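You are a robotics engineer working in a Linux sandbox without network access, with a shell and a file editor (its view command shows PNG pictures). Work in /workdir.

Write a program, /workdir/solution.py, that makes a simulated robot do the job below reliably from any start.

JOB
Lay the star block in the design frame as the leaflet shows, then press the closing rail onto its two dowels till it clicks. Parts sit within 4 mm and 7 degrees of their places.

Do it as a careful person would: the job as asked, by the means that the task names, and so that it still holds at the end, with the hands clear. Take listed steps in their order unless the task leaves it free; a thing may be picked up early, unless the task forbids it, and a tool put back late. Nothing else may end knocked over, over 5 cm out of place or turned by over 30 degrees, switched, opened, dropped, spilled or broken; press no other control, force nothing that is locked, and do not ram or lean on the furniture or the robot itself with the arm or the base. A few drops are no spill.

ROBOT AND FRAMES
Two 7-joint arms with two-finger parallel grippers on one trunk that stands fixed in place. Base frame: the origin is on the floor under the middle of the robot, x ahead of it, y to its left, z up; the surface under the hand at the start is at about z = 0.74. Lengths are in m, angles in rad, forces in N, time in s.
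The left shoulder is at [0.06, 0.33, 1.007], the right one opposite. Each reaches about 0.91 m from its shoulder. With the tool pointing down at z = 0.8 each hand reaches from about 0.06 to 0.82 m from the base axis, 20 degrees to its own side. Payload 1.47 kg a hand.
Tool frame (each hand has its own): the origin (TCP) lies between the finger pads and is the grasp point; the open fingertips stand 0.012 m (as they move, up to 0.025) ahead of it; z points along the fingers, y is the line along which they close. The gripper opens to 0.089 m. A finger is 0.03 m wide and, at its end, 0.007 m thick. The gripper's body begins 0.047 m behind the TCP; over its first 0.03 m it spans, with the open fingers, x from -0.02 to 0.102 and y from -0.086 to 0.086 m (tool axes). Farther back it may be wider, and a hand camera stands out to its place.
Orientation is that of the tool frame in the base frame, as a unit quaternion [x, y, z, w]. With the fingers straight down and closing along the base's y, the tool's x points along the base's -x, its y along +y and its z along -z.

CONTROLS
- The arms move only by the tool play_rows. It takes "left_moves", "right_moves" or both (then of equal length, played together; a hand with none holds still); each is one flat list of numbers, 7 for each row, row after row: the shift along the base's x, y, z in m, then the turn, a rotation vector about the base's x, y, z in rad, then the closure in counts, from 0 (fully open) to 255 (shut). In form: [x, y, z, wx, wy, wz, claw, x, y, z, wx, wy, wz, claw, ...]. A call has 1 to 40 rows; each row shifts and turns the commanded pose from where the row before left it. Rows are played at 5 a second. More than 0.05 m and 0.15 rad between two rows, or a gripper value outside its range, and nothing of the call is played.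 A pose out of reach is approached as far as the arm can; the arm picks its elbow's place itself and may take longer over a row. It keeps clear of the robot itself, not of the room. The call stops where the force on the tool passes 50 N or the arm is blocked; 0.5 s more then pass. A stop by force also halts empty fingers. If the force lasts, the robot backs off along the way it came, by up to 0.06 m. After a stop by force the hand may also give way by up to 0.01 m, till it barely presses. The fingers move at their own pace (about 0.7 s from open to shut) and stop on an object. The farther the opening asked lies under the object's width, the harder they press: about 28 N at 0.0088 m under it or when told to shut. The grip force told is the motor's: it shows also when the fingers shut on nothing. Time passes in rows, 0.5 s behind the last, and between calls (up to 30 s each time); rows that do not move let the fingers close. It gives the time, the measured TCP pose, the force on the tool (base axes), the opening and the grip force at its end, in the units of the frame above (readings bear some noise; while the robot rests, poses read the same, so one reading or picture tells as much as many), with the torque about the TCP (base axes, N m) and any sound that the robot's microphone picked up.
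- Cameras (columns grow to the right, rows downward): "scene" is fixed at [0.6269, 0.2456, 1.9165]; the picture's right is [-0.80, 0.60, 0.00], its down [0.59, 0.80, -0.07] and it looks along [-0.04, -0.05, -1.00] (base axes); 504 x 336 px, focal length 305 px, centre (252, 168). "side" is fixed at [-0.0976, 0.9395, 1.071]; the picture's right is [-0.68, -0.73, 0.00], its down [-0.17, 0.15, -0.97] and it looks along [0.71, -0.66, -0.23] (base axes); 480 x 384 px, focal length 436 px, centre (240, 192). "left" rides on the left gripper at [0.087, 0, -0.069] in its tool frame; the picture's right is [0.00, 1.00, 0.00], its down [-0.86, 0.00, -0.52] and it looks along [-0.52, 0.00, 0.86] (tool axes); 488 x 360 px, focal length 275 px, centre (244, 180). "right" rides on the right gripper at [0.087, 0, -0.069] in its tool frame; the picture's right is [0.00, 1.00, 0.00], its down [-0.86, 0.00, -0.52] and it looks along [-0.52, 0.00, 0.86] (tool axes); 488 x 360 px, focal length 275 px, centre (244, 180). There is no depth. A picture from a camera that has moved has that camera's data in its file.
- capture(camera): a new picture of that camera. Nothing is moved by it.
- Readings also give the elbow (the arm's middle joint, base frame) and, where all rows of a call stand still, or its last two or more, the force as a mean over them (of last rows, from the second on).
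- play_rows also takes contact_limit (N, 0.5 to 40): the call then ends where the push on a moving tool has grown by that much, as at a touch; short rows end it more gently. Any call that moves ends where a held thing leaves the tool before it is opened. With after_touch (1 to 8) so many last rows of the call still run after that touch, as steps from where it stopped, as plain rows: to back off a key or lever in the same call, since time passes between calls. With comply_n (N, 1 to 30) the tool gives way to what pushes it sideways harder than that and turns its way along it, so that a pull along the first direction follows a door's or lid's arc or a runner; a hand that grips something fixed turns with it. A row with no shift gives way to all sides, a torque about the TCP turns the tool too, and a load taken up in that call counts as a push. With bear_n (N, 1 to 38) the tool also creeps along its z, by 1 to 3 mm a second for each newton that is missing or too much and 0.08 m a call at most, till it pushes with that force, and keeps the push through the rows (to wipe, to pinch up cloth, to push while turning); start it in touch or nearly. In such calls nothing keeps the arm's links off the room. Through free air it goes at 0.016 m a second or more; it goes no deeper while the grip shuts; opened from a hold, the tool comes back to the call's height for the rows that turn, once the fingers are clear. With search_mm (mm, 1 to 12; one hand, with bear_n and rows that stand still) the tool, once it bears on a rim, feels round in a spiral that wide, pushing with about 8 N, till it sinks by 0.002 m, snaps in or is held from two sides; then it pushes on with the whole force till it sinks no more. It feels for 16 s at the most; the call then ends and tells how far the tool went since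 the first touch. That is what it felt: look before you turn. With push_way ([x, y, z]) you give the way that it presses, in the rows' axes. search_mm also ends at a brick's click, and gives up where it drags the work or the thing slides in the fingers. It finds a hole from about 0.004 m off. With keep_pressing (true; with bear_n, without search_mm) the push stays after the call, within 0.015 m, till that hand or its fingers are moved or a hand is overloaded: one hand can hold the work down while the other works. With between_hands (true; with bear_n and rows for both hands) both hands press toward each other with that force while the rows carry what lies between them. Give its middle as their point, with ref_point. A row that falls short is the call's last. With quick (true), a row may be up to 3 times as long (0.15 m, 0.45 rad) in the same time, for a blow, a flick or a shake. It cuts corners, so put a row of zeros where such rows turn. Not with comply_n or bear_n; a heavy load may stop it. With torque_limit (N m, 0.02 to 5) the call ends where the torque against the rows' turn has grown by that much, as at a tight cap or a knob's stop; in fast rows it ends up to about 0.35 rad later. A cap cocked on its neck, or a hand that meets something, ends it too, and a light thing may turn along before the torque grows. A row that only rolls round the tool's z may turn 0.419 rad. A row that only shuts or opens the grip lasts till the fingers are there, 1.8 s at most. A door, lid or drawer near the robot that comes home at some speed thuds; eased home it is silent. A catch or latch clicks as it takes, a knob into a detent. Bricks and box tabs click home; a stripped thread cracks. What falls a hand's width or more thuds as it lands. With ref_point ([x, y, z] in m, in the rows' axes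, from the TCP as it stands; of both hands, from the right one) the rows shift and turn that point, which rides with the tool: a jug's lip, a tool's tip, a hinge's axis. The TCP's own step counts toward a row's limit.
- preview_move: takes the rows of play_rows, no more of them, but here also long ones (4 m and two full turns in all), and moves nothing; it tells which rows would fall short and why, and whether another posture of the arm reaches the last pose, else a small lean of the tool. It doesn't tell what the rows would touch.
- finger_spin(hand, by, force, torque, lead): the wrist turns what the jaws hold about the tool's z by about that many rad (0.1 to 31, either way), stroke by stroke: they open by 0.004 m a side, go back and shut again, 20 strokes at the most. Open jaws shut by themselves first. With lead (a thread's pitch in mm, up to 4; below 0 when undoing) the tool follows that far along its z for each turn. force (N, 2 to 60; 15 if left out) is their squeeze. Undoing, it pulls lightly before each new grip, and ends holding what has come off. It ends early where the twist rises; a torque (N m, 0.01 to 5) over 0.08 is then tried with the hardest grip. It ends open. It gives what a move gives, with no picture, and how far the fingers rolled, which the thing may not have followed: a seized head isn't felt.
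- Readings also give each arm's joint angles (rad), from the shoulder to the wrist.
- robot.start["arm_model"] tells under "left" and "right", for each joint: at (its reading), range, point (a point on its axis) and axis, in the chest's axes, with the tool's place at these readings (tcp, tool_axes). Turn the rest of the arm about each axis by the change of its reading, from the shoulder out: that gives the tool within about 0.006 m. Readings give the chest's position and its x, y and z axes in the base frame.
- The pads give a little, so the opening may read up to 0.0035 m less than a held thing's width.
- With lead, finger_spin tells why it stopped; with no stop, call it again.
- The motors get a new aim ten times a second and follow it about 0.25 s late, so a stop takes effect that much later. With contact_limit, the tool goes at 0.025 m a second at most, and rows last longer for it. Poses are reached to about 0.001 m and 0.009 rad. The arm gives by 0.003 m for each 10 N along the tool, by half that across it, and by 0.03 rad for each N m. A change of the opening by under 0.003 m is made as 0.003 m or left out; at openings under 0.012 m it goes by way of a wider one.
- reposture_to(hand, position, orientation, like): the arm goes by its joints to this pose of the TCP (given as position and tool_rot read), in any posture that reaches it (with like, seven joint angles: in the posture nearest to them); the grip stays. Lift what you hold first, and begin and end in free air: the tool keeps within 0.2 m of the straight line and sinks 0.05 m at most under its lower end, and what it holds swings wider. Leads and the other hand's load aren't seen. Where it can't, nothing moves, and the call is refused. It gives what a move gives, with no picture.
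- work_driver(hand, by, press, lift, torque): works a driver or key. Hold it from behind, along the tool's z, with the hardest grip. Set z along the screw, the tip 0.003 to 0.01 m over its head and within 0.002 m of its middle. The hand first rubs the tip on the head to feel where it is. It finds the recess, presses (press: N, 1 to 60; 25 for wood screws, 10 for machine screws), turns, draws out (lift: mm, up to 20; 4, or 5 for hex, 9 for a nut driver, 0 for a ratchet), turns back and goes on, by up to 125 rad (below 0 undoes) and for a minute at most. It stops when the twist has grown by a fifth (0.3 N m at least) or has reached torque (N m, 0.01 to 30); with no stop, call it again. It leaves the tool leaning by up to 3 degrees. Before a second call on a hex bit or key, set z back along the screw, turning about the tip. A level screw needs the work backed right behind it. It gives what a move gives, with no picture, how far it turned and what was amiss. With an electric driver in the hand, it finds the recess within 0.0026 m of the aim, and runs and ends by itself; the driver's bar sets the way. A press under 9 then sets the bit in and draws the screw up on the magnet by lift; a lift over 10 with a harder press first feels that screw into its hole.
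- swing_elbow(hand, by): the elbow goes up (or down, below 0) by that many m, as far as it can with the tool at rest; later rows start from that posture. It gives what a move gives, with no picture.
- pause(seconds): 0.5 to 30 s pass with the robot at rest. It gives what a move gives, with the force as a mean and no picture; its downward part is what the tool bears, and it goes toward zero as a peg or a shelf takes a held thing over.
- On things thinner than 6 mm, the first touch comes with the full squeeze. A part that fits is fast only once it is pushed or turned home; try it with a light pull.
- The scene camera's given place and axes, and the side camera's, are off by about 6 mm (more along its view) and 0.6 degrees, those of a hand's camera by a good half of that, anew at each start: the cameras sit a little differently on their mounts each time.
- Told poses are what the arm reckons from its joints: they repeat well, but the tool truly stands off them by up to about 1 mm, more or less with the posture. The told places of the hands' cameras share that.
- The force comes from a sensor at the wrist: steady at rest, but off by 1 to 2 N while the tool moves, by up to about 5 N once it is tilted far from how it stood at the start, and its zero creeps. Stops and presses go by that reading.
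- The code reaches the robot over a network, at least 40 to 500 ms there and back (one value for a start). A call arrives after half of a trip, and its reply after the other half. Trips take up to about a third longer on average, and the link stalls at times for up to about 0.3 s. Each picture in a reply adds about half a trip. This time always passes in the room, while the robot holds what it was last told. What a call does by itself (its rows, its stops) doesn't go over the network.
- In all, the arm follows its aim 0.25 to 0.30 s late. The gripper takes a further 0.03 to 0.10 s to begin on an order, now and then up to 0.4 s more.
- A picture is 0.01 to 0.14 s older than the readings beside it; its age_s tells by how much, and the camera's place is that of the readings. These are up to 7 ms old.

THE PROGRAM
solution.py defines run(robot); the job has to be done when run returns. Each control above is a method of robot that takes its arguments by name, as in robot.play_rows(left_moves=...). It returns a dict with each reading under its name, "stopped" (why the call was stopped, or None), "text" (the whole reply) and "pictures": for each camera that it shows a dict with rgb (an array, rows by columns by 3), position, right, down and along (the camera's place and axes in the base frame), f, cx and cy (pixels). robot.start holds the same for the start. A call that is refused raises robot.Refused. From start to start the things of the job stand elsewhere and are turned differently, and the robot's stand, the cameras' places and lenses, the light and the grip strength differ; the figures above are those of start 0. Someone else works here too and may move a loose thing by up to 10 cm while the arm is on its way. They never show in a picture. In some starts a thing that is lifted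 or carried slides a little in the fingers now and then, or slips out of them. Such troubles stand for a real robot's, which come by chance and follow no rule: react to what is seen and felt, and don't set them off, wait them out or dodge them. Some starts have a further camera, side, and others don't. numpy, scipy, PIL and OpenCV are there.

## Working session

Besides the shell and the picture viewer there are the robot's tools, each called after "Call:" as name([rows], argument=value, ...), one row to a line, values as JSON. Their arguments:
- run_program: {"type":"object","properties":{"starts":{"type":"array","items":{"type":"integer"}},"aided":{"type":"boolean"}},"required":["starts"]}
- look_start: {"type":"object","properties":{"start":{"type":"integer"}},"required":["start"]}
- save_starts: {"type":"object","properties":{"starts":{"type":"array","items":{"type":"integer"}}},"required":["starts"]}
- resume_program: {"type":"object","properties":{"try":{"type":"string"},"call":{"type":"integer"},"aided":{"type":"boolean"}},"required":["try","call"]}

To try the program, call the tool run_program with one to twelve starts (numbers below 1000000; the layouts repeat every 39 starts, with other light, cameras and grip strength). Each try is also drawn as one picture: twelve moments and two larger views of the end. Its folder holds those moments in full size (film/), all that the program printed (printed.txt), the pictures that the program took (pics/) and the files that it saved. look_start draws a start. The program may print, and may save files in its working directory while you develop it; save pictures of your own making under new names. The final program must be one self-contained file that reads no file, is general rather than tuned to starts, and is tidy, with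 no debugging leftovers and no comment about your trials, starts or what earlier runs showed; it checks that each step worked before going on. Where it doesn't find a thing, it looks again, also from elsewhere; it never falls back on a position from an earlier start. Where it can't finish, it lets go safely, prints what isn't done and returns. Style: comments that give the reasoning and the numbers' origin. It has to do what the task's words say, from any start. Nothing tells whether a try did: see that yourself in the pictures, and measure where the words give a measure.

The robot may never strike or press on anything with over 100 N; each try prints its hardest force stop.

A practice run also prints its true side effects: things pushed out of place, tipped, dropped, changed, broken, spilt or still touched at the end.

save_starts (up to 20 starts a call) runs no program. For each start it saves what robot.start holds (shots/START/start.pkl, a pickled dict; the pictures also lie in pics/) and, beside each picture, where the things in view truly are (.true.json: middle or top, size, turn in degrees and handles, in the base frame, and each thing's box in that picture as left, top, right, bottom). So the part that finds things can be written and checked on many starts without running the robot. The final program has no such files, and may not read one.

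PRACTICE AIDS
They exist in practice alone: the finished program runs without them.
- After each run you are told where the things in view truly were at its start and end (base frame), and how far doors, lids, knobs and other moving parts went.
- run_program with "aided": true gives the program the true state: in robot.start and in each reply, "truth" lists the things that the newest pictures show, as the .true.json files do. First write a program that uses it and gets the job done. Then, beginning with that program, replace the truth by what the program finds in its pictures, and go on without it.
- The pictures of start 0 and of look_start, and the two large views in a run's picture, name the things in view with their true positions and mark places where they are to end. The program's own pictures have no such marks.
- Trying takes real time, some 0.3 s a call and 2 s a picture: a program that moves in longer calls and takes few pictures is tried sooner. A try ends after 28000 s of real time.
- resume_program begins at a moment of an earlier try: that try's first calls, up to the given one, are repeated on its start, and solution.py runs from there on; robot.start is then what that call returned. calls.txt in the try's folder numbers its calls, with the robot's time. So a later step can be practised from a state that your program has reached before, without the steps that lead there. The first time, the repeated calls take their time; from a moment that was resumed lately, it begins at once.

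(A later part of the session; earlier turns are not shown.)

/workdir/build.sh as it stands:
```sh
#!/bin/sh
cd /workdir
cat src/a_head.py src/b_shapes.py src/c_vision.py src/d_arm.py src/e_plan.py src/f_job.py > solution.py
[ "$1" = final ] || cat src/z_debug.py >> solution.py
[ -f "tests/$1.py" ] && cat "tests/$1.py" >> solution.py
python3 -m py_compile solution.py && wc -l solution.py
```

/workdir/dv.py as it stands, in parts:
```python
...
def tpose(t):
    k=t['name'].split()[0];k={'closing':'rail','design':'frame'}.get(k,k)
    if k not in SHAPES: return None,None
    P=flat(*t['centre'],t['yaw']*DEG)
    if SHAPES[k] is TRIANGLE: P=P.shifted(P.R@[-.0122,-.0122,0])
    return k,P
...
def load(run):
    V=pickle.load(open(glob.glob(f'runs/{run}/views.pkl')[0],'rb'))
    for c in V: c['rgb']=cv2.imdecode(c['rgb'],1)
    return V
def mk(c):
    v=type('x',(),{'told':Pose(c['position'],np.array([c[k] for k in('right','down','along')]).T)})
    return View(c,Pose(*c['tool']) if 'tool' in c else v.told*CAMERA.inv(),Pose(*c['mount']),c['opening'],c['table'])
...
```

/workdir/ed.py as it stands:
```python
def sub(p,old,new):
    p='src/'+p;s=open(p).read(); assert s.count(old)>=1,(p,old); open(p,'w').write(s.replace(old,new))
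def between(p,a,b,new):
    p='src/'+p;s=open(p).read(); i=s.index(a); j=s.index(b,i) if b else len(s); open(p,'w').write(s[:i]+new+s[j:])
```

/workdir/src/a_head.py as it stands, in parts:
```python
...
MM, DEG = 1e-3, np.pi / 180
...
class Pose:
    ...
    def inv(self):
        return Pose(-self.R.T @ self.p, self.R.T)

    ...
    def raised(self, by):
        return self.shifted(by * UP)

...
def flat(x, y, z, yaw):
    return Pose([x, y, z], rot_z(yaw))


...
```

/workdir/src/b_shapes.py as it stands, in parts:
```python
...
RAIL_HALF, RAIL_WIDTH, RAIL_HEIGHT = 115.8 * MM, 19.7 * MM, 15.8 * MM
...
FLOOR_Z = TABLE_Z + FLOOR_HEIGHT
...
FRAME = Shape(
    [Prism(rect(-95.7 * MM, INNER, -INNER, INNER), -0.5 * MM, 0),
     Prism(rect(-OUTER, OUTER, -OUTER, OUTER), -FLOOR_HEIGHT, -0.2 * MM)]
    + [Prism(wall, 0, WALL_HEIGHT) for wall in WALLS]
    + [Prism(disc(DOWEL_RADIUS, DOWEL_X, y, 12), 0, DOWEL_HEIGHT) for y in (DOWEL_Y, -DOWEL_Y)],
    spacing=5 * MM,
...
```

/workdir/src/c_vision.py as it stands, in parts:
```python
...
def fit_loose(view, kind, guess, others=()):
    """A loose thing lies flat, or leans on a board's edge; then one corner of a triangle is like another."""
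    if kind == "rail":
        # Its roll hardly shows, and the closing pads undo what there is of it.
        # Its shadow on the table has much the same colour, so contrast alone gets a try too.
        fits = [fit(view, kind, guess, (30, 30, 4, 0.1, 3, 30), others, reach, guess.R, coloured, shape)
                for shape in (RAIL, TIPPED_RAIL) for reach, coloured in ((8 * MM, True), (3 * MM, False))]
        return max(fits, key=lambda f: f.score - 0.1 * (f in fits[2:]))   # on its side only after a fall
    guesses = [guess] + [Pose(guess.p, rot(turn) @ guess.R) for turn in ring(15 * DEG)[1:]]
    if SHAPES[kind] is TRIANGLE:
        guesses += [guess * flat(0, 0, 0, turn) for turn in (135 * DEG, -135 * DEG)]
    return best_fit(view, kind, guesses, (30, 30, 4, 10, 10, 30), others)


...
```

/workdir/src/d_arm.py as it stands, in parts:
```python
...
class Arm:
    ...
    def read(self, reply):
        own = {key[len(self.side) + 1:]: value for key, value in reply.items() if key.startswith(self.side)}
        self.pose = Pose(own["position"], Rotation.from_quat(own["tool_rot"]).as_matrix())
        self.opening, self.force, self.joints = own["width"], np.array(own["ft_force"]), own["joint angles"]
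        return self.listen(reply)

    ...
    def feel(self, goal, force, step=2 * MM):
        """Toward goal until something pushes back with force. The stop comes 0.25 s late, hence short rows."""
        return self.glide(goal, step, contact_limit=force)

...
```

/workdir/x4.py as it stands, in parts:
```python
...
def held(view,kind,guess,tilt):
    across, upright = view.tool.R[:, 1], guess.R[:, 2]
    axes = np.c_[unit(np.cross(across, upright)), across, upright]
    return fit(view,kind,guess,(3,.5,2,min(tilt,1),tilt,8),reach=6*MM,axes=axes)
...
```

```bash
cd /workdir && cat src/f_job.py; cat src/z_debug.py
```

```text
# ---------------------------------------------------------------- the job

STEPS = SLOTS + [("rail", RAIL_PLACE)]
RAIL_STEP = len(SLOTS)
KINDS = ("blue", "yellow", "red", "white", "rail")
# From 0.44 m up, views of these points cover what the left and the right hand can reach.
SURVEY = ([(0.42, 0.22), (0.50, 0.60), (0.72, 0.40)], [(0.42, -0.22), (0.75, -0.18)])


def apart(a, b):
    return np.linalg.norm(a.p[:2] - b.p[:2])


def cheapest(plans):
    return min(filter(None, plans), key=lambda plan: plan.cost, default=None)


def in_place(step, pose, closed):
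    """The job allows 4 mm and 7 degrees. Until the rail has closed the frame,
    1 mm and 2 degrees of that are left for the camera's error, and its place must be free."""
    kind, slot = STEPS[step]
    shape = SHAPES[kind]
    pose = shape.turned_like(pose, slot)
    middle = np.r_[shape.outline.mean(0), 0]
    shift = np.linalg.norm((pose(middle) - slot(middle))[:2])
    turn = abs(wrap(pose.yaw - slot.yaw))
    if closed:
        return shift < 4 * MM and turn < 7 * DEG
    return shift < 3 * MM and turn < 5 * DEG and footprint(shape, pose)[:, 0].min() > DOWEL_X + RAIL_WIDTH / 2


def aim_for(step):
    """Patches go about 1 mm toward the walls, which leaves room for the later ones and the rail.
    The rail goes to the outside of its play on the dowels, to clear the ends of the side walls."""
    kind, slot = STEPS[step]
    row, column = np.round(slot.p[:2] / CELL)
    return slot.shifted(np.array([-0.5, 0, 0] if kind == "rail" else [0.85 - 0.25 * row, 0.6 * column, 0]) * MM)


class Job:
    def __init__(self, robot):
        self.arms = [Arm(robot, side) for side in ("left", "right")]
        self.troubles = (Setback, robot.Refused)
        self.frame = self.leaflet = None
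        self.views, self.surveys = [], 0   # the last survey's pictures
        self.loose = []    # fits of the things that still lie about
        self.laid = {}     # for each step that is done, the thing's pose in the frame
        self.failed = []   # tool poses tried in vain for the present step
        self.lost = True   # something is not where it was thought to be, which calls for a survey

    # ------------------------------------------------------------ what is where

    def laid_things(self, frame, but=None):
        """(shape, pose) pairs; like the frame below, 1 mm low so as not to hide a neighbour's edge."""
        return [(SHAPES[STEPS[step][0]], frame * pose.raised(-MM)) for step, pose in self.laid.items() if step != but]

    def fixtures(self):
        return [(FRAME, self.frame.raised(-MM)), (LEAFLET, self.leaflet * LEAFLET_AXES), *self.laid_things(self.frame)]

    def obstacles(self, but):
        return self.fixtures() + [(SHAPES[thing.kind], thing.pose) for thing in self.loose if thing is not but]

    def on_frame(self, thing):
        return np.abs(self.frame.inv()(thing.pose.p)[:2]).max() < OUTER + 0.01

    def is_laid(self, thing):
        """Compared in the picture, where an error of depth doesn't count."""
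        pivot, view = SHAPES[thing.kind].pivot, thing.view
        return any(np.linalg.norm(view.project((self.frame * pose)(pivot)) - view.project(thing.pose(pivot)))
                   < 0.014 * view.pixels_per_metre(thing.pose.p)
                   for step, pose in self.laid.items() if STEPS[step][0] == thing.kind)

    def grounded(self, found):
        """Depth is the least sure part of a fit, most of all on the narrow rail. But nothing
        lies under the table top, and away from the frame the rail lies on a board at the highest."""
        z, sight = found.pose.p[2], found.pose.p - found.view.camera.p
        highest = TABLE_Z + BOARD_THICK if found.kind == "rail" and not self.on_frame(found) else np.inf
        found.pose = found.pose.shifted(sight / sight[2] * (np.clip(z, TABLE_Z, highest) - z))
        return found

    def note(self, found):
        """A new sighting replaces older ones of the same thing."""
        self.loose = [old for old in self.loose
                      if old.kind != found.kind or apart(old.pose, found.pose) > 0.6 * SHAPES[old.kind].radius]
        if not self.is_laid(found):
            self.loose.append(found)

    def notice(self, view, middle, half):
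        """Forgets loose things that this view shows to be gone, and notes those around middle."""
        fixtures = self.fixtures()

        def gone(thing):
            face = thing.pose(SHAPES[thing.kind].face)
            return view.sees(face, fixtures).mean() > 0.7 and view.likeness(thing.kind, face, fixtures) < 0.3

        self.loose = [thing for thing in self.loose if not gone(thing)]
        for kind in KINDS:
            for found in find_things(view, kind, middle, half, self.frame, fixtures):
                self.note(self.grounded(found))

    def free_spots(self, kind, yaw, count):
        """(cost, pose) on the best places of bare table where a thing can wait; best turned to yaw."""
        shape, obstacles, spots = SHAPES[kind], self.obstacles(None), []
        for x, y in np.mgrid[0.31:0.47:0.05, -0.2:0.41:0.05].reshape(2, -1).T:   # near the robot, so in easy reach
            spot = flat(x, y, TABLE_Z, yaw)
            area = spot(shape.face * [1.3, 1.3, 0])
            bare = max(view.likeness("table", area) for view in self.views)
            crowd = sum(crowding(area + offset, obstacles) for offset in ring(0.02))
            spots.append((10 * (1 - bare) + crowd + 2 * np.hypot(x - 0.39, y - 0.05), spot))
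        turns = (0,) if shape is RAIL else (0, 45 * DEG, -45 * DEG, 90 * DEG, -90 * DEG, np.pi)
        return [(cost + 0.4 * abs(turn), pose) for cost, spot in sorted(spots, key=lambda pair: pair[0])[:count]
                for turn in turns for pose in shape.turns(spot * flat(0, 0, 0, turn))]

    # ------------------------------------------------------------ getting about

    def travel(self, arm, goal):
        """With the other arm parked. Where the straight way brushes the leaflet
        or leaves the arm's reach, it is bent back toward the robot."""
        self.other(arm).park()
        if arm.shortfalls > 1 or arm.awkward() and not arm.load:   # a load goes along only as a last resort
            arm.park()
        stops = [goal]
        if self.leaflet is not None:
            points = hand_points(arm.opening)
            if arm.load:
                points = np.r_[points, arm.held(SHAPES[arm.load].prisms[0].corners)]
            to_leaflet, inward = (self.leaflet * LEAFLET_AXES).inv(), self.leaflet.R[:, 0]

            def room(pose):
                clearance = LEAFLET.distance((to_leaflet * pose)(points)).min()
                return min(clearance - 0.03, STRETCH_LIMIT - arm.stretch(pose), 0)

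            ends = (arm.pose, goal)
            for line in np.arange(max(end.p @ inward for end in ends), 0.25, -0.03):
                corners = [end.shifted(min(line - end.p @ inward, 0) * inward) for end in ends]
                if min(map(room, arm.way(*corners))) > min(map(room, ends)) - MM:
                    stops = [corner for corner, end in zip(corners, ends) if apart(corner, end) > MM] + [goal]
                    break
        for stop in stops:
            arm.move(stop)

    def look_at(self, arm, point, distance, *attitude):
        self.travel(arm, arm.viewpoint(point, distance, *attitude))
        return arm.look()

    def other(self, arm):
        return self.arms[arm is self.arms[0]]

    def nearest_arm(self, point):
        return min(self.arms, key=lambda arm: np.linalg.norm(point - arm.shoulder))

    # ------------------------------------------------------------ looking about

    def survey(self):
        """Looks over the whole table with shut fingers, from other places each time."""
        shift = ring(0.07)[self.surveys * 3 % 7]
        self.surveys += 1
        views = []
        for arm, points in zip(self.arms, SURVEY):
            arm.set_opening(0)
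            views += [self.look_at(arm, np.r_[xy, TABLE_Z] + shift, 0.44) for xy in points]
        known = self.frame if self.laid else None
        fits = filter(None, (find_frame(view, view.camera.p, 0.4, known, self.laid_things) for view in views))
        found = max(fits, key=lambda f: f.support * min(len(f.points), 200), default=None)
        if found is None or found.support < 0.4:
            raise Setback("the design frame is not to be seen")
        if self.frame is None or not found.pose.near(self.frame, 0.015, 4 * DEG):
            self.frame = flat(*found.pose.p[:2], FLOOR_Z, found.pose.yaw)
        self.leaflet = find_leaflet(views, self.frame)
        self.views, self.loose, self.lost = views, [], False
        for view in views:
            self.notice(view, view.camera.p, 0.4)

    def calibrate(self, arm):
        """A camera sits about 4 mm off its told place. Seen from several sides, the frame shows which way."""
        arm.set_opening(FULL_OPENING)
        attitudes = np.array([(-110, 0), (-30, 30), (20, 0), (110, 0)]) * DEG
        views = [self.look_at(arm, self.frame.p, 0.26, *attitude) for attitude in attitudes]
        frame = self.frame
        for depths in ((0, 7, -7, 14, -14), (0,)):   # the second round starts from the first one's mount
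            fits = [fit_frame(view, frame, depths=depths) for view in views]
            fits = [found for found in fits if found.support > 0.5 and len(found.points) > 50]
            if len(fits) < 3:
                self.lost = True
                raise Setback("the design frame is not where it was")
            mount, frame, worst = camera_mount(fits)
            for view in views:
                view.camera = view.told * mount
        if worst > 3 * MM:
            raise Setback("the views of the design frame disagree")
        # Each arm errs by about 1 mm in its own way; much more than that, and the frame has been moved.
        if all(other.bias is None for other in self.arms) or not frame.near(self.frame, 6 * MM, 1.5 * DEG):
            self.frame = frame
        arm.mount, arm.bias = mount, frame.p - self.frame.p

    def track_frame(self, arm, view):
        """The frame's pose in this view. A narrow search can't jump to a neighbouring
        edge; a wide one counts only if it fits clearly better, as after a shove."""
        def contents(frame):
            load = [(SHAPES[arm.load], view.tool * arm.held)] if arm.load else []
            return load + self.laid_things(frame)

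        guess = self.frame.shifted(arm.bias)
        found = fit(view, "frame", guess, (1.5, 1.5, 1, 0.2, 0.2, 0.4), contents(guess), 1.2 * MM)
        searches = (lambda: fit_frame(view, guess, contents(guess)),
                    lambda: find_frame(view, guess.p, 0.15, guess, contents))
        for search in searches:
            wide = search() if found.support < 0.65 else None
            if wide and wide.support > max(found.support + 0.15, 0.6) and len(wide.points) > 60:
                found = wide
                self.frame = flat(*(wide.pose.p - arm.bias)[:2], self.frame.p[2], wide.pose.yaw)
        if found.support < 0.4:
            self.lost = True
            raise Setback("the design frame is not where it was")
        return found.pose

    def fit_laid(self, view, frame, step, spread):
        others = [(FRAME, frame.raised(-MM)), *self.laid_things(frame, step)]
        return fit(view, STEPS[step][0], frame * self.laid[step], spread, others, 4 * MM)

    def check_laid(self, view, frame, step):
        """Whether the view shows this step's thing in its place; its pose is kept if so."""
        found = self.fit_laid(view, frame, step, (5, 5, 0.7, 1, 1, 8))
        pose = frame.inv() * found.pose
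        seen = found.support > 0.55 and found.colour > 0.7 and found.share > 0.3
        good = seen and in_place(step, pose, RAIL_STEP in self.laid)
        if good:
            self.laid[step] = flat(*pose.p[:2], 0, pose.yaw)
        return good

    def inspect(self):
        """Looks the frame over from above. What three views fail to show in its place counts as not laid."""
        arm, doubted = self.nearest_arm(self.frame.p), set(self.laid)
        arm.set_opening(FULL_OPENING)
        for twist in (0, 70 * DEG, -70 * DEG):
            view = self.look_at(arm, self.frame.p, 0.26, twist, 20 * DEG)
            frame = self.track_frame(arm, view)
            doubted = {step for step in doubted if not self.check_laid(view, frame, step)}
            if not doubted:
                break
        for step in doubted:
            del self.laid[step]
        self.notice(view, self.frame.p, 0.2)

    # ------------------------------------------------------------ taking

    def plan(self, step, things):
        """The best way to bring one of the things to its place, or first to where it is easier to take."""
        kind, slot = STEPS[step]
        place = self.frame * slot

        def best(things, goals):
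            return cheapest(choose_plan(self.arms, t, goals(t.kind), self.obstacles(t), self.failed) for t in things)

        direct = best([t for t in things if t.kind == kind], lambda kind: [(0, p) for p in SHAPES[kind].turns(place)])
        if direct and direct.cost < 3.5:
            return direct
        # A way round by the table takes a second pick, and has to be clearly better.
        return cheapest([direct, best(things, lambda kind: [
            (cost + 2 + 0.5 * len(self.failed), spot) for cost, spot in self.free_spots(kind, place.yaw, 3)])])

    def approach(self, step):
        """Brings a hand over a thing for this step, and gives the plan once it has seen it from there."""
        kind, view = STEPS[step][0], None
        for _ in range(6):
            # Whatever lies astray in the frame has to go first.
            things = [t for t in self.loose if self.on_frame(t)] or [t for t in self.loose if t.kind == kind]
            plan = (self.plan(step, [t for t in things if t.view is view]) if view else None) or self.plan(step, things)
            if plan is None:
                self.lost = True
                raise Setback(f"no {kind} part is to be seen within reach")
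            arm = plan.arm
            if plan.thing.view is view and arm.hovers_over(plan.grip):
                return plan
            arm.set_opening(plan.grasp.opening)
            self.failed.append(plan.grip)   # unless the hand gets there
            self.travel(arm, plan.grip.backed(HOVER))
            self.failed.pop()
            view = arm.look()
            self.loose.remove(plan.thing)
            self.notice(view, plan.thing.pose.p, 0.14)
        raise Setback(f"the {kind} part is not where it was")

    def close_in(self, plan):
        """Takes a last look from just behind the grasp, and gives the thing's pose."""
        arm, thing, grasp = plan.arm, plan.thing, plan.grasp
        arm.set_opening(grasp.opening)
        for _ in range(3):
            aim = thing.pose * grasp.pick
            arm.move(aim.backed(CLOSE))
            thing = self.grounded(fit_loose(arm.look(), thing.kind, thing.pose, self.fixtures()))
< truncated lines 294-358 >
...elf, arm, frame, target):
        """Brings the load to a pose in the frame, measuring and correcting. Gives the frame as last seen."""
        for _ in range(3):
            arm.move(frame * target * arm.held.inv())
            frame = self.sight(arm)
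            load, goal = arm.pose * arm.held, frame * target
            if apart(load, goal) < 0.9 * MM and load.near(goal, 2.5 * MM, 1.5 * DEG):
                break
        return frame

    def lower(self, arm, frame, entry):
        """Lowers the load into the frame. If it meets an edge above the floor, it is lifted and aimed anew."""
        # The dowels rub in the rail's holes with about 4 N; off them, it stands 8 to 12 mm high.
        # A patch on a neighbour stands 6 mm high, and its height in the fingers may read 3 mm too high.
        rail = arm.load == "rail"
        above, force, floor = (DOWEL_HEIGHT + 4 * MM, 7, 6.5 * MM) if rail else (WALL_HEIGHT + 5 * MM, 3, 4.2 * MM)

        def is_down():
            return (frame.inv() * arm.pose * arm.held).p[2] < floor

        for nudge in ring(1.2 * MM)[[0, 0, 1, 3, 5]]:
            frame = self.hover(arm, frame, entry.shifted(nudge).raised(above))
            arm.feel(frame * entry.shifted(nudge).raised(-3 * MM) * arm.held.inv(), force, 1.5 * MM)
            if rail and not is_down():
                arm.send(STILL, bear_n=12, search_mm=4, push_way=[0, 0, -1])
            if is_down():
                return frame
        raise Setback(f"the {arm.load} part does not go into its place")

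    def slide(self, arm, goal):
        """Moves a patch that has touched the floor level to its goal; neighbours that are in the way yield."""
        for lift in (0.5 * MM, 0, 0):
            load = arm.pose * arm.held
            if not lift and apart(load, goal) < 0.6 * MM:
                break
            level = flat(*goal.p[:2], lift, goal.yaw) * flat(*load.p[:2], 0, load.yaw).inv()
            if not arm.feel(level * arm.pose, 3, MM):
                break

    def set_in(self, arm, step, goal):
        kind, slot = STEPS[step]
        turn = flat(0, 0, 0, SHAPES[kind].turned_like(slot, self.frame.inv() * goal).yaw - slot.yaw)
        entry = self.way_in(step) * turn
        self.carry(arm, self.frame * entry)
        frame = self.lower(arm, self.sight(arm), entry)
        if kind == "rail":   # drawn outward against the dowels, its far end comes down too
            arm.feel(arm.pose.shifted(-5 * MM * frame.R[:, 0]), 3, MM)
            arm.feel(arm.pose.raised(-5 * MM), 7, MM)
        else:
            self.slide(arm, frame * aim_for(step) * turn)
        arm.release()
        self.laid[step] = aim_for(step)
        view = arm.look()
        frame = self.track_frame(arm, view)
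        # From this close a tilt shows to 1 degree; with an edge on its neighbour, a patch leans by 6 or more.
        if kind != "rail" and self.fit_laid(view, frame, step, (5, 5, 1.5, 4, 4, 8)).pose.tilt > 3.5 * DEG:
            del self.laid[step]
        elif not self.check_laid(view, frame, step):
            self.inspect()
        if step not in self.laid:
            raise Setback(f"the {kind} part does not lie in its place")

    def turn_over(self, giver, roll):
        """Rolls the rail about its length by passing it to the other hand; each leans half of that to its own side."""
        taker, middle = self.other(giver), Pose([0.47, 0, 0.89])   # a level hand clears the knobs at this height
        giver.held = giver.pose.inv() * RAIL.turned_like(giver.pose * giver.held, giver.pose)
        height = RAIL_WIDTH if is_tipped(giver.opening) else RAIL_HEIGHT
        before = middle * Pose(R=rot([-giver.sign * roll / 2, 0, 0])) * Pose(-height / 2 * UP)
        after = middle * Pose(R=rot([-taker.sign * roll / 2, 0, 0])) * Pose(-RAIL_HEIGHT / 2 * UP)
        grasp = Grasp("rail", 0, 4 * MM, 0, 0, -0.09 * np.sign(giver.held.inv().p[0]))   # by the free end
        self.travel(giver, middle * giver.held.inv())
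        self.check_load(giver)
        giver.move(before * giver.held.inv())
        taker.set_opening(grasp.opening)
        taker.move((after * grasp.pick).backed(HOVER))
        taker.load, taker.held, taker.origin = "rail", grasp.hold.inv(), giver.origin
        if taker.feel(after * grasp.pick, 5, 3 * MM):
            taker.set_opening(0, now=True)
        if not taker.holds():
            taker.release()
            raise Setback("the other hand missed the rail")
        giver.release()
        giver.park()
        taker.move(middle * taker.held.inv())
        self.put_away(taker)

    def lay(self, step):
        plan = self.approach(step)
        arm, thing = plan.arm, plan.thing
        self.failed += [plan.grip, plan.drop]
        self.pick(plan)
        # A fall may have rolled the rail. From its side, a quarter turn leaves it upright or upside down.
        roll = thing.kind == "rail" and (np.pi / 2 if is_tipped(arm.opening) else np.pi * shows_holes(thing))
        if roll and arm.held.tilt < 20 * DEG:
            self.turn_over(arm, roll)
        elif roll:   # leaning fingers would be in the other hand's way
            self.put_away(arm)
        elif plan.goal.p[2] < TABLE_Z + FLOOR_HEIGHT / 2:
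            self.set_down(arm, plan.goal)
        else:
            self.set_in(arm, step, plan.goal)
            self.failed = []

    # ------------------------------------------------------------ closing

    def clicked(self):
        return any(word in sound for arm in self.arms for sound in arm.sounds for word in ("snap", "click"))

    def press(self, along):
        """Presses the rail with shut fingertips, as it would slide in the pads. Gives how high it stays there."""
        top = self.frame * RAIL_PLACE * flat(along, 0, RAIL_HEIGHT + fingertip(0), 0)
        arm, outward = self.nearest_arm(top.p), -self.frame.R[:, 0]
        tool = min((Pose(top.p - 2 * MM * outward, tool_axes(turn.yaw)) for turn in RAIL.turns(top)),
                   key=lambda pose: abs(arm.twist(pose)))
        arm.set_opening(0)
        self.travel(arm, tool.raised(0.04))
        arm.move(tool.raised(0.016))
        unloaded = arm.force
        arm.feel(tool.raised(-4 * MM), 4)
        # Its play on the dowels lets it hang on a side wall's end; a light stroke outward draws it off.
        # The arm's give takes up about half of the stroke's 7 mm.
        arm.send(STILL + [(*MM * outward, 0, 0, 0)] * 7 + STILL, bear_n=6)
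        for _ in range(25):
            push = arm.force - unloaded
            if self.clicked() or push[2] > 44:   # the robot stops by itself at 50 N
                break
            # 2 mm add about 4 N. The arm bows sideways under that, so it yields to the side force.
            arm.play([(*push[:2] / 6 * MM, -2 * MM, 0, 0, 0), *STILL])
        height = arm.pose.p[2] - top.p[2]
        arm.move(tool.raised(HOVER))
        return height

    def close_rail(self):
        """Presses in the middle, then over each dowel, until the click is heard."""
        heights = [self.press(along) for along in (0, DOWEL_Y, -DOWEL_Y) if not self.clicked()]
        if not self.clicked():
            if max(heights) > 3 * MM:   # it stands on something, and has to be laid anew
                del self.laid[RAIL_STEP]
            raise Setback("the rail has not clicked")

    # ------------------------------------------------------------ the whole

    def missing(self):
        return [step for step in range(len(STEPS)) if step not in self.laid]

    def put_away(self, arm):
        """Sets a load down on bare table, or else where it came from."""
        lying = arm.pose * arm.held
        arm.move(arm.pose.raised(max(CARRY_Z - lying.p[2], 0)))
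        yaw = self.frame.yaw + np.pi / 2 if arm.load == "rail" else lying.yaw
        spots = self.free_spots(arm.load, yaw, 25) + [(4, arm.origin)]
        points, obstacles = hand_points(arm.opening + PLAY_TO_LEAVE), self.obstacles(None)

        def cost(option):
            tool = option[1] * arm.held.inv()
            return option[0] + strain(arm, tool, 0.05) + crowding(tool(points), obstacles)

        self.set_down(arm, arm.origin if arm.shortfalls else min(spots, key=cost)[1])

    def free_hands(self):
        """Afterwards no hand holds or touches anything."""
        for arm in self.arms:
            if arm.holds():
                self.put_away(arm)
            elif arm.load or arm.pose.p[2] < CARRY_Z + 0.04:
                arm.release()
                self.notice(arm.look(), arm.pose.p, 0.2)
            if arm.shortfalls:
                arm.park()

    def work(self):
        """Goes on from whatever is known to be done."""
        self.free_hands()
        if self.lost:
            self.survey()
        for arm in reversed(self.arms):
            if arm.bias is None:
                self.calibrate(arm)
        if self.laid or self.failed:
            self.inspect()
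        for _ in range(2 * len(STEPS)):   # a part may have to be set down once for a better grasp
            if not self.missing():
                break
            self.lay(self.missing()[0])
            if self.missing() == [RAIL_STEP] and not self.failed:
                self.inspect()
        else:
            raise Setback("no grasp serves for the next part")
        self.close_rail()
        self.inspect()
        if self.missing():
            raise Setback("a part has left its place")

    def let_go(self):
        """Leaves both hands empty and at rest, whatever else fails."""
        with contextlib.suppress(*self.troubles):
            self.free_hands()
        for arm in self.arms:
            with contextlib.suppress(*self.troubles):
                if arm.holds():   # nowhere to take it: straight down onto whatever is there
                    arm.feel(arm.pose.raised(TABLE_Z - (arm.pose * arm.held).p[2]), 3, 0.01)
                    arm.release()
                arm.park()

    def undone(self):
        parts = [f"{STEPS[step][0]} part (step {step + 1} of {len(STEPS)}) not laid" for step in self.missing()]
        return parts + ([] if self.clicked() else ["rail not clicked home"])


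def run(robot):
    job = Job(robot)
    for _ in range(30):
        try:
            job.work()
            outcome = "Done: the star block is laid and the rail has clicked home."
            break
        except job.troubles as why:
            print(f"Looking again: {why}.")
    else:
        outcome = f"Not done: {'; '.join(job.undone()) or 'the finished block could not be checked'}."
    job.let_go()
    print(outcome)


# ---------------------------------------------------------------- development only
import pickle, time, traceback
np.set_printoptions(suppress=True, precision=1, linewidth=200)
_log = open("log.txt", "w"); _views = []; _T = {"t": 0, "truth": []}
def L(*a): print("%6.1f" % _T["t"], *a, file=_log, flush=True)
def PS(P): return "%s y%.1f t%.1f" % (P.p * 1e3, P.yaw / DEG, P.tilt / DEG)
Fit.__repr__ = lambda s: "%s %s sup %.2f out %.2f col %.2f mark %.2f share %.2f n %d" % (s.kind, PS(s.pose), s.support, s.outline, s.colour, s.mark, s.share, len(s.points))
_listen = Arm.listen
def listen(self, r):
    _T["t"] = r.get("t", _T["t"])
    for l in r["text"].splitlines():
        if l.startswith("heard"): L("SOUND", l)
    if "truth" in r and r.get("pictures"): _T["truth"] = r["truth"]
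    if r.get("pictures") and self.side in r["pictures"] and r is not self.robot.start:
        c = dict(r["pictures"][self.side]); c.update(side=self.side, tool=(self.pose.p, self.pose.R), opening=self.opening, mount=(self.mount.p, self.mount.R), table=self.table_colour, truth=r.get("truth"), t=_T["t"], load=self.load, held=(self.held.p, self.held.R) if self.load else None)
        _views.append(c); L("  look", len(_views) - 1, self.side)
    return _listen(self, r)
Arm.listen = listen
def _wrap(owner, name, after=None, before=None):
    f = getattr(owner, name) if owner else globals()[name]
    def g(*a, **k):
        if before: before(*a, **k)
        r = f(*a, **k)
        if after: after(r, *a, **k)
        return r
    setattr(owner, name, g) if owner else globals().__setitem__(name, g)
_depth = [0]
def _quiet(name):
    f = globals()[name]
    def g(*a, **k):
        _depth[0] += 1
        try: r = f(*a, **k)
        finally: _depth[0] -= 1
        if not _depth[0] and r is not None and r != []: L("    ", name, r)
        return r
    globals()[name] = g
for n in ("fit", "fit_held", "fit_loose", "fit_frame", "find_things", "find_frame"): _quiet(n)
_wrap(Arm, "feel", lambda r, a, goal, *x: L("  feel", "free" if r else "TOUCH", (a.pose.p - goal.p) * 1e3, "F", a.force, "w %.1f" % (a.opening * 1e3)))
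_wrap(Arm, "move", lambda r, a, goal: L("  move", a.side, PS(goal), "err", (a.pose.p - goal.p) * 1e3, "%.1f" % (np.linalg.norm(rotvec(a.pose.R @ goal.R.T)) / DEG), "w %.1f" % (a.opening * 1e3)))
_wrap(Job, "pick", before=lambda j, p: L("PICK", p.thing.kind, p.arm.side, "cost %.1f pitch %.0f twist %.0f>%.0f roll %.0f" % (p.cost, p.grasp.pick.tilt / DEG, p.arm.twist(p.grip) / DEG, p.arm.twist(p.drop) / DEG, p.grasp.roll / DEG), PS(p.thing.pose), "to", PS(p.goal)))
_wrap(Job, "lay", before=lambda j, s: L("LAY", s, STEPS[s][0], "loose", "".join(t.kind[0] for t in j.loose)))
_wrap(Job, "check_laid", lambda r, j, v, fr, s: L("  CHECK", s, r, PS(STEPS[s][1].inv() * j.laid[s]) if r else ""))
_wrap(Job, "survey", lambda r, j: L("SURVEY frame", PS(j.frame), "leaflet", PS(j.leaflet), "".join(t.kind[0] for t in j.loose)))
_wrap(Job, "inspect", before=lambda j: L("INSPECT"))
_wrap(Job, "free_hands", before=lambda j: L("FREE"))
_wrap(Job, "press", lambda r, j, a: L("  height %.1f" % (r * 1e3)), lambda j, a: L("PRESS", a))
_wrap(Job, "turn_over", before=lambda j, a, r: L("TURNOVER", a.side, r))
_wrap(None, "camera_mount", lambda r, fits: L("MOUNT", r[0].p * 1e3, rotvec(r[0].R) / DEG, PS(r[1]), "worst %.1f" % (r[2] * 1e3), len(fits)))
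_wrap(Arm, "park", before=lambda a: a.pose.near(a.rest, 0.02, 0.2) or L("  park", a.side, "FLIPPED" if a.flipped() else "", np.array(a.joints)))
_wrap(Arm, "send", lambda r, a, rows, **k: "bear_n" in k and L("  bear", a.force, a.pose.p * 1e3, r))
_wrap(Arm, "send", lambda r, a, rows, **k: r and "as much as" not in r and L("  STOP", r[:110], a.pose.p * 1e3))
_wrap(Arm, "set_opening", lambda r, a, o, now=False: now and o == 0 and L("  grip w %.1f" % (a.opening * 1e3), a.force))
_wrap(Job, "slide", lambda r, j, a, g: L("  slid", (g.inv() * a.pose * a.held).p * 1e3))
_wrap(Arm, "play", lambda r, a, rows, **k: L("  press F", a.force, a.pose.p * 1e3) if a.force[2] > 7 else None)
_init = Setback.__init__
def _si(self, *a): _init(self, *a); L("SETBACK", *a)
Setback.__init__ = _si
_run = run
def run(robot):
    try: _run(robot)
    except Exception: traceback.print_exc(); traceback.print_exc(file=_log)
    finally:
        for c in _views: c["rgb"] = cv2.imencode(".png", c["rgb"])[1]
        pickle.dump(_views, open("views.pkl", "wb")); _log.flush(); print("t", _T["t"], "views", len(_views))
```

```bash
cd /workdir && sed -n 290,362p src/f_job.py
```

```text
        for _ in range(3):
            aim = thing.pose * grasp.pick
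            arm.move(aim.backed(CLOSE))
            thing = self.grounded(fit_loose(arm.look(), thing.kind, thing.pose, self.fixtures()))
            if thing.score < 1.2 or thing.colour < 0.6 or not thing.pose.near(plan.thing.pose, 0.012, 20 * DEG):
                break
            if (thing.pose * grasp.pick).near(aim, 5 * MM, 10 * DEG):
                return thing.pose
        raise Setback(f"the {thing.kind} part has moved")

    def pick(self, plan):
        arm, kind, grasp = plan.arm, plan.thing.kind, plan.grasp
        lying = self.close_in(plan)
        grip = lying * grasp.pick
        if grasp.roll:
            # The lower finger rises by 2 mm as it closes; the arm, sprung by that much, makes up for it.
            arm.feel(grip.raised(-4 * MM), 3)
            arm.glide(arm.pose.raised(-2 * MM))
        elif not arm.feel(grip, 5, 3 * MM) and not arm.pose.near(grip, 3 * MM, 3 * DEG):
            raise Setback(f"the fingers met something on their way to the {kind} part")
        self.loose.remove(plan.thing)
        arm.load, arm.origin = kind, lying
        arm.held = grasp.hold.inv() if grasp.roll else arm.pose.inv() * lying
        arm.set_opening(0, now=True)
        if not arm.holds():
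            raise Setback(f"the fingers missed the {kind} part")
        level = flat(*lying.p[:2], CARRY_Z, lying.yaw) * arm.held.inv()
        arm.move(level if arm.reaches(level) and not grasp.roll else arm.pose.raised(CARRY_Z - lying.p[2]))
        self.check_load(arm)

    def check_load(self, arm):
        """A load may slide between the fingers, so its pose there is measured before each use."""
        if not arm.holds():
            raise Setback("the part slipped out of the fingers")
        view = arm.look()
        found = fit_held(view, arm.load, view.tool * arm.held)
        if found.score < 1.0 or found.colour < 0.35:   # the hand's shadow dulls the colour
            raise Setback("the part is not where it should be in the fingers")
        arm.held = view.tool.inv() * found.pose
        return view

    # ------------------------------------------------------------ putting

    def carry(self, arm, goal):
        self.travel(arm, goal.raised(CARRY_Z - goal.p[2]) * arm.held.inv())

    def set_down(self, arm, spot):
        kind = arm.load
        self.carry(arm, spot)
        arm.feel(spot.raised(-3 * MM) * arm.held.inv(), 3, 3 * MM)
        arm.release()
        self.notice(arm.look(), spot.p, SHAPES[kind].radius + 0.06)

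    def sight(self, arm):
        """Measures load and frame in one picture, which cancels most of the arm's own error."""
        return self.track_frame(arm, self.check_load(arm))

    def way_in(self, step):
        """Where to lower a patch: shifted toward free floor, if possible 3.5 mm from walls and neighbours."""
        kind, aim = STEPS[step][0], aim_for(step)
        if kind == "rail":
            return aim
        shifts = np.mgrid[-12:12.1:0.25, -12:12.1:0.25].reshape(2, -1).T * MM
        others = WALLS + [disc(DOWEL_RADIUS, *top[:2]) for top in DOWEL_TOPS]
        others += [footprint(shape, pose) for shape, pose in self.laid_things(Pose())]
        lack = [np.maximum(3.5 * MM - gaps(footprint(SHAPES[kind], aim), other, shifts), 0) for other in others]
        return aim.shifted(np.r_[shifts[(np.square(lack).sum(0) + 0.002 * (shifts ** 2).sum(1)).argmin()], 0])

    def hover(self, arm, frame, target):
        """Brings the load to a pose in the frame, measuring and correcting. Gives the frame as last seen."""
        for _ in range(3):
            arm.move(frame * target * arm.held.inv())
            frame = self.sight(arm)
```

```bash
cd /workdir && sed -n 84,184p src/c_vision.py; cat tests/flip.py; cat lg.sh sb.sh
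```

```text
    @staticmethod
    def sample(image, uv):
        """An image's values at pixels; 0 outside it."""
        values = cv2.remap(image, uv.reshape(len(uv), -1, 2).astype(np.float32), None, cv2.INTER_LINEAR)
        return values.reshape(uv.shape[:-1] + image.shape[2:])

    def colour(self, kind, uv):
        """From +1 (of that colour) to -1 (not); 0 on the fingers and outside the picture."""
        if kind not in self.maps:
            likeness = COLOURS[kind](*self.tone.transpose(2, 0, 1))
            self.maps[kind] = ((2 * likeness - 1) * self.clear).astype(np.float32)
        return self.sample(self.maps[kind], uv)

    def sees(self, points, others=()):
        """Which points are in the picture and not behind the fingers or the (shape, pose) others."""
        uv = self.project(points)
        seen = ((uv > 3) & (uv < np.array(self.rgb.shape[1::-1]) - 4)).all(1)
        seen[seen] = self.clear[tuple(uv[seen].round().astype(int).T[::-1])] > 0
        for shape, pose in others:
            back = pose.inv()
            seen[seen] = ~shape.hides(back(points[seen]), back(self.camera.p), 0.6 * MM)
        return seen

    def likeness(self, kind, points, others=()):
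        """The mean likeness (0 to 1) to a colour of those points that show."""
        points = points[self.sees(points, others)]
        return 0.5 + self.colour(kind, self.project(points)).mean() / 2 if len(points) else 0.0


# ---------------------------------------------------------------- fitting shapes to edges

class Edges:
    """The samples of a shape that show in a view, and searches across them.

    For a search by colour these are the samples on the outline, otherwise all.
    A side face under 2.5 px wide blurs its two edges into one, which counts less.
    """

    def __init__(self, view, shape, pose, others, outline):
        eye = pose.inv()(view.camera.p)
        sight = eye - shape.points
        side = (sight * shape.normals).sum(1) / (sight ** 2).sum(1) * np.abs(shape.rise) * view.f
        if outline:
            chosen = np.where(side > 0, shape.rise > 0, shape.rise < 0)
        else:
            chosen = (shape.rise <= 0) | (side > 2.5)
        thin = (side > 0.6) & (side <= 2.5) & (not outline)
        chosen &= view.sees(pose(shape.points), others)
        chosen[chosen] = ~shape.hides(shape.points[chosen], eye, -0.3 * MM)
        self.view, self.weights = view, np.where(thin, 0.15, 1.0)[chosen]
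        self.points = (shape.points + np.outer(thin * shape.rise / 2, UP))[chosen]
        self.on_body, self.on_top, self.line = shape.on_body[chosen], shape.rise[chosen] < 0, shape.rise[chosen] == 0
        self.uv = view.project(pose(self.points))
        self.along = view.project(pose(self.points + 1.2 * MM * shape.directions[chosen])) - self.uv
        # An anticlockwise outline runs clockwise in the picture, so this points outward.
        self.across = self.along[:, ::-1] * [-1, 1] / (np.linalg.norm(self.along, axis=1)[:, None] + 1e-9)

    def strips(self, half):
        """Offsets of up to half px across each sample, and the pixels of a strip along them."""
        steps = np.arange(-int(2 * half), int(2 * half) + 1) / 2
        return steps, (self.uv[:, None, None] + self.across[:, None, None] * steps[:, None, None]
                       + self.along[:, None, None] * np.linspace(-1, 1, 5)[:, None])

    def colour_ends(self, kind, reach):
        """Offsets that leave the most of the colour inside; prints on the cloth don't upset this."""
        steps, grid = self.strips(reach)
        own, wood = self.view.colour(kind, grid).mean(2), self.view.colour(WOOD, grid).mean(2)
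        profile = np.where(self.on_body[:, None], np.maximum(own, 0.35 * wood - 0.65), wood)
        inside = np.cumsum(profile, 1) - 0.1 * np.abs(steps)
        return steps[inside.argmax(1)] + 0.25, np.ones(len(inside), bool)

    def contrast_peaks(self, reach):
        """Offsets of the nearest strong step, or dark line, and whether there is one."""
        steps, grid = self.strips(reach + 3)
        profile = self.view.sample(self.view.rgb, grid).mean(2)
        score = np.pad(np.linalg.norm(profile[:, 4:] - profile[:, :-4], axis=2), ((0, 0), (2, 2)))
        # A top face ends where its own colour is left, not at a neighbour's edge across a dark gap.
        unlike = np.linalg.norm(profile[self.on_top] - profile[self.on_top, :4].mean(1, keepdims=True), axis=2)
        score[self.on_top, 2:-2] = unlike[:, 4:] - unlike[:, :-4]
        light = profile[self.line].sum(2)
        score[self.line] = np.pad(np.minimum(light[:, 6:], light[:, :-6]) - light[:, 3:-3], ((0, 0), (3, 3)))
        peak = (score >= np.roll(score, 1, 1)) & (score > np.roll(score, -1, 1)) & (np.abs(steps) <= reach)
        best = (score * peak * np.exp(-0.5 * (steps / reach) ** 2)).argmax(1).clip(1, len(steps) - 2)
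        k = np.arange(len(best))
        a, b, c = score[k, best - 1], score[k, best], score[k, best + 1]
        # The parabola through three scores places the peak; 9 grey levels stand above the grain.
        return steps[best] + 0.25 * (a - c) / np.minimum(a - 2 * b + c, -1e-6), peak[k, best] & (b > 9)

    def add_button(self, pose, offsets, found):
        """The button's middle, where it shows within 4 mm, counts as two strong samples. It settles the tilt."""
        places = np.mgrid[-4:4.1:0.2, -4:4.1:0.2].reshape(2, -1).T * MM
        holes, wood = (self.view.sample(self.view.tone, self.view.project(
            pose(at_height(places, KNOB_TOP)[:, None] + at_height(marks, 0))))[..., 2]
            for marks in (BUTTON_HOLES, BUTTON_RING))
        darker = wood.min(1) - holes.mean(1)
        middle, seen = pose(KNOB_TOP * UP), pose(np.r_[places[darker.argmax()], KNOB_TOP])
        self.points, self.across = np.r_[self.points, [KNOB_TOP * UP] * 2], np.r_[self.across, np.eye(2)]
        self.uv, self.weights = np.r_[self.uv, [self.view.project(middle)] * 2], np.r_[self.weights, 10, 10]
        return np.r_[offsets, self.view.project(seen) - self.uv[-1]], np.r_[found, [darker.max() > 0.12] * 2]


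_missing = Job.missing
Job.missing = lambda j: [s for s in _missing(j) if s == RAIL_STEP]
_si0 = Job.set_in
_flips = [1]
def _set_in(j, arm, step, goal):
    if _flips[0] and arm.held.tilt < 20 * DEG:
        _flips[0] -= 1
        roll = np.pi / 2 if int(abs(j.frame.p[0]) * 1e4) % 4 else np.pi
        L("INJECT flip", roll); j.turn_over(arm, roll); raise Setback("injected")
    return _si0(j, arm, step, goal)
Job.set_in = _set_in
#!/bin/bash
# lg.sh run from to : compact log
awk -v a=$2 -v b=$3 '$1>=a && $1<=b' runs/$1/log.txt | grep -v "CHECK\|fit blue\|fit red\|fit white\|fit yel\|fit frame\|find_things \[[bwy]\|find_things \[red\|park" | sed 's/ out 0.00 col 0.00 mark 0.00//; s/  */ /g; s/ err \[[^]]*\] [0-9.]*//; s/ share [0-9.]* n [0-9]*//g' | cut -c1-${4:-130} | awk '/ look /{printf "[%s]",$3;next}{print}'
#!/bin/bash
# sb.sh run [before] : context of setbacks
grep -B${2:-5} SETBACK runs/$1/log.txt | grep -v find_things | cut -c1-${3:-135} | sed 's/ out 0.00 col 0.00 mark 0.00//; s/  */ /g'
```

```bash
cd /workdir && cat > e1.py <<'EOF'
from ed import *
sub('c_vision.py', """        return max(fits, key=lambda f: f.score - 0.1 * (f in fits[2:]))   # on its side only after a fall
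""", """        # It lies on its side only after a fall. The wrong one of the two shapes fits only at a wrong depth.
        return max(fits, key=lambda f: f.score - 0.1 * (f in fits[2:]) - 0.02 * abs(f.pose.p[2] - guess.p[2]) / MM)
""")
sub('f_job.py', "arm.feel(spot.raised(-3 * MM) * arm.held.inv(), 3, 3 * MM)", "arm.feel(spot.raised(-6 * MM) * arm.held.inv(), 3, 3 * MM)")
EOF
python3 e1.py && ./build.sh && cat x8.py && cat dv.py && sh sb.sh 024_start3 6
```

```text
1626 solution.py
# rail finding on all recorded free views: misses, false positives, holes
exec(open('dv.py').read())
n=miss=0
for f in sorted(glob.glob(sys.argv[1])):
    run=f[5:];V=load(run);out=[]
    for i,c in enumerate(V):
        if c['load'] or not c['truth'] or (i%3 and i>13): continue
        T={tpose(t)[0]:(tpose(t)[1],t) for t in c['truth']}
        F=next((flat(*tpose(t)[1].p[:2],FLOOR_Z,tpose(t)[1].yaw+np.pi/2) for cc in V for t in cc['truth'] if tpose(t)[0]=='frame'))
        v=mk(c);fs=find_things(v,'rail',v.camera.p,.4 if i<5 else .25,F,[(FRAME,F.raised(-MM))])
        for g in fs:
            n+=1
            if 'rail' not in T or np.linalg.norm(g.pose.p[:2]-T['rail'][0].p[:2])>.03: out.append('%d:FP(%.0f,%.0f s%.2f m%.2f)'%(i,*g.pose.p[:2]*1e3,g.score,g.mark))
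            elif shows_holes(g)!=(T['rail'][1]['tilt']>170): out.append('%d:holes%d'%(i,shows_holes(g)))
    if out: print(run,*out,flush=True)
print(n)
import pickle,glob,time,sys
exec(''.join(open(f).read() for f in ['src/a_head.py','src/b_shapes.py','src/c_vision.py','src/d_arm.py','src/e_plan.py','src/f_job.py']))
from mont import mont
np.set_printoptions(suppress=True,linewidth=200,precision=3)
def draw(v,fits,scale=2,others=[]):
    im=cv2.resize(v.rgb[...,::-1].astype(np.uint8),None,fx=scale,fy=scale,interpolation=cv2.INTER_CUBIC)
    for f in fits:
        pass
        for p in (v.project(f.pose(f.points))+.5)*scale-.5: cv2.circle(im,tuple((p*16).astype(int)),14,(0,255,0),-1,cv2.LINE_AA,4)
    return im
def tpose(t):
    k=t['name'].split()[0];k={'closing':'rail','design':'frame'}.get(k,k)
    if k not in SHAPES: return None,None
    P=flat(*t['centre'],t['yaw']*DEG)
    if SHAPES[k] is TRIANGLE: P=P.shifted(P.R@[-.0122,-.0122,0])
    return k,P
def PS(P): return "%s y%.1f t%.1f" % ((P.p * 1e3).round(1), P.yaw / DEG, P.tilt / DEG)
Fit.__repr__ = lambda s: "%s %s sup %.2f out %.2f col %.2f mark %.2f share %.2f n %d" % (s.kind, PS(s.pose), s.support, s.outline, s.colour, s.mark, s.share, len(s.points))
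def load(run):
    V=pickle.load(open(glob.glob(f'runs/{run}/views.pkl')[0],'rb'))
    for c in V: c['rgb']=cv2.imdecode(c['rgb'],1)
    return V
def mk(c):
    v=type('x',(),{'told':Pose(c['position'],np.array([c[k] for k in('right','down','along')]).T)})
    return View(c,Pose(*c['tool']) if 'tool' in c else v.told*CAMERA.inv(),Pose(*c['mount']),c['opening'],c['table'])
def zoom(v,f,half=70,scale=3,gain=1):
    im=cv2.resize((v.rgb[...,::-1]*gain).clip(0,255).astype(np.uint8),None,fx=scale,fy=scale,interpolation=cv2.INTER_CUBIC)
    for p in (v.project(f.pose(f.points))+.5)*scale-.5: cv2.circle(im,tuple((p*16).astype(int)),14,(0,255,0),-1,cv2.LINE_AA,4)
    u=(v.project(f.pose(SHAPES[f.kind].face.mean(0)))*scale).astype(int);h=half*scale
    return np.pad(im,((h,h),(h,h),(0,0)))[max(u[1],0):u[1]+2*h,max(u[0],0):u[0]+2*h].copy()
def near_truth(c,v,kind=None):
    T=[(tpose(t),t) for t in c['truth']];T=[(k,P,t) for (k,P),t in T if k and k!='frame' and (kind is None or k==kind)];T.sort(key=lambda x:np.linalg.norm(x[1].p[:2]-v.tool([0,0,.04])[:2]));return T[0]
 94.0 PICK rail left cost 0.1 pitch 0 twist 62>-59 roll 0 [604.3 478. 748. ] y80.9 t0.7 to [534.9 71.8 759.1] y-91.7 t0.0
 96.8 move left [610.5 516.7 811.5] y80.9 t0.7 err [ 0.1 -0.1 0.3] 0.3 w 35.6
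 96.8 look 14 left
 96.8 fit_loose rail [605.4 479.1 767.4] y80.9 t0.0 sup 0.95 out 0.96 col 1.00 mark 1.00 share 0.78 n 50
 96.8 SETBACK the rail part has moved
--
 153.1 move right [307.4 -40. 822. ] y88.3 t0.0 err [-0.2 0.3 -0.3] 0.3 w 15.6
 157.9 feel TOUCH [0.8 0.4 5. ] F [-0.2 -0.2 0. ] w 16.0
 161.0 move right [308.3 -39.7 861. ] y88.7 t0.2 err [-0.1 -0.3 -0.4] 0.0 w 23.2
 161.0 look 21 right
 161.0 SETBACK injected
--
 166.9 move right [ 330. -560. 1050.] y-40.5 t0.0 err [-0.1 -0.1 0. ] 0.2 w 23.2
 170.7 move left [609.5 82.6 923.4] y-24.3 t20.0 err [-0.4 -0.8 -0.1] 0.2 w 88.8
 170.7 look 22 left
 170.7 fit frame [642. 68.9 758.7] y-1.5 t0.1 sup 0.92 share 1.00 n 386
 170.7 LAY 13 rail loose byrrrwwbbbrww
 170.7 SETBACK no rail part is to be seen within reach
--
 268.5 move left [462.6 140. 822. ] y-91.7 t0.0 err [ 0.2 -0.2 -0.3] 0.3 w 20.0
 273.3 feel TOUCH [0.1 0.8 3.2] F [ 0.4 -0.1 0.3] w 20.0
 276.5 move left [462.1 141.3 859.2] y-92.1 t0.5 err [-0.1 -0.4 0. ] 0.0 w 27.6
 276.5 look 33 left
 276.5 LAY 13 rail loose bbbywrrrwwwrb
 276.5 SETBACK no rail part is to be seen within reach
```

```bash
cd /workdir && cat > x9.py <<'EOF'
# rail fit_loose replay: from truth with noise; which shape wins and how far off
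exec(open('dv.py').read())
rng=np.random.default_rng(0)
n=0
for f in sorted(sum((glob.glob(g) for g in sys.argv[1:]),[])):
    run=f[5:];V=load(run);out=[]
    for i,c in enumerate(V):
        if c['load'] or not c['truth']: continue
        T={tpose(t)[0]:(tpose(t)[1],t) for t in c['truth']}
        if 'rail' not in T: continue
        P,t=T['rail']
        if np.linalg.norm(P.p[:2]-c['tool'][0][:2])>.15 or c['tool'][0][2]>.87 or P.p[2]>.76: continue
        F=next((flat(*tpose(t)[1].p[:2],FLOOR_Z,tpose(t)[1].yaw+np.pi/2) for cc in V for t in cc['truth'] if tpose(t)[0]=='frame'))
        tipped=abs(t['tilt']-90)<20
        z=P.p[2]-(RAIL_WIDTH if tipped else RAIL_HEIGHT)/2
        v=mk(c)
        for k in range(3):
            g=flat(P.p[0]+rng.normal()*1.5*MM,P.p[1]+rng.normal()*1.5*MM,np.clip(z+rng.normal()*4*MM,.74,.748),P.yaw+rng.normal()*DEG)
            r=fit_loose(v,'rail',g,[(FRAME,F.raised(-MM))]);n+=1
            e=(r.pose.p-[*P.p[:2],z])*1e3
            if abs(e[2])>6 or np.hypot(*e[:2])>4 or r.score<1.3: out.append('%d%s:%s s%.2f'%(i,'T'*tipped,e.round(0),r.score))
    if out: print(run,*out,flush=True)
print(n)
EOF
time python3 x9.py 'runs/024*' 'runs/017*' 'runs/016*'
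```

```text
016_start41 14:[ 0. -0.  3.] s0.00 14:[-1.  1.  5.] s0.00 14:[-1. -2. -0.] s0.00
016_start43 63:[-1. -1. -5.] s0.93 63:[ 1.  1. -1.] s0.00 63:[ 1. -2. -3.] s0.00
016_start45 63:[-1. -4. -8.] s1.91 76:[ 0. -0. -5.] s0.00 76:[ 1. -0. -2.] s0.00 76:[ 3. -0. -0.] s0.00
016_start48 74:[-0.  7. -1.] s1.69 74:[-1.  6. -1.] s1.70
016_start54 65:[ 1. -4. -3.] s1.92
017_start60 65:[-0.  0. -0.] s0.00 65:[ 1. -2. -0.] s0.00 65:[ 1.  0. -0.] s0.00
017_start63 74:[-1. -5.  0.] s1.97 196:[3. 3. 3.] s1.80 242T:[-3. -3.  5.] s1.81 243T:[-3.  0.  7.] s1.71 254T:[-2. -1.  6.] s1.73 254T:[-2. -1.  6.] s1.73 313T:[-1. -4.  2.] s1.80
017_start65 74:[1. 5. 2.] s1.96 74:[1. 5. 2.] s1.96
017_start67 20:[11.  1. -1.] s1.99
017_start70 62:[ 3. -4. -1.] s2.00
024_start1 14:[0. 1. 2.] s1.28 14:[3. 3. 2.] s1.21
024_start21 20T:[ 4. -1.  1.] s1.85 20T:[ 4. -2.  1.] s1.85
024_start7 17T:[-1.  4.  6.] s1.58
024_start9 23:[-4.  1. -1.] s0.73 31:[1. 4. 1.] s1.36
477
real	0m42.574s
user	0m41.633s
sys	0m0.612s
```

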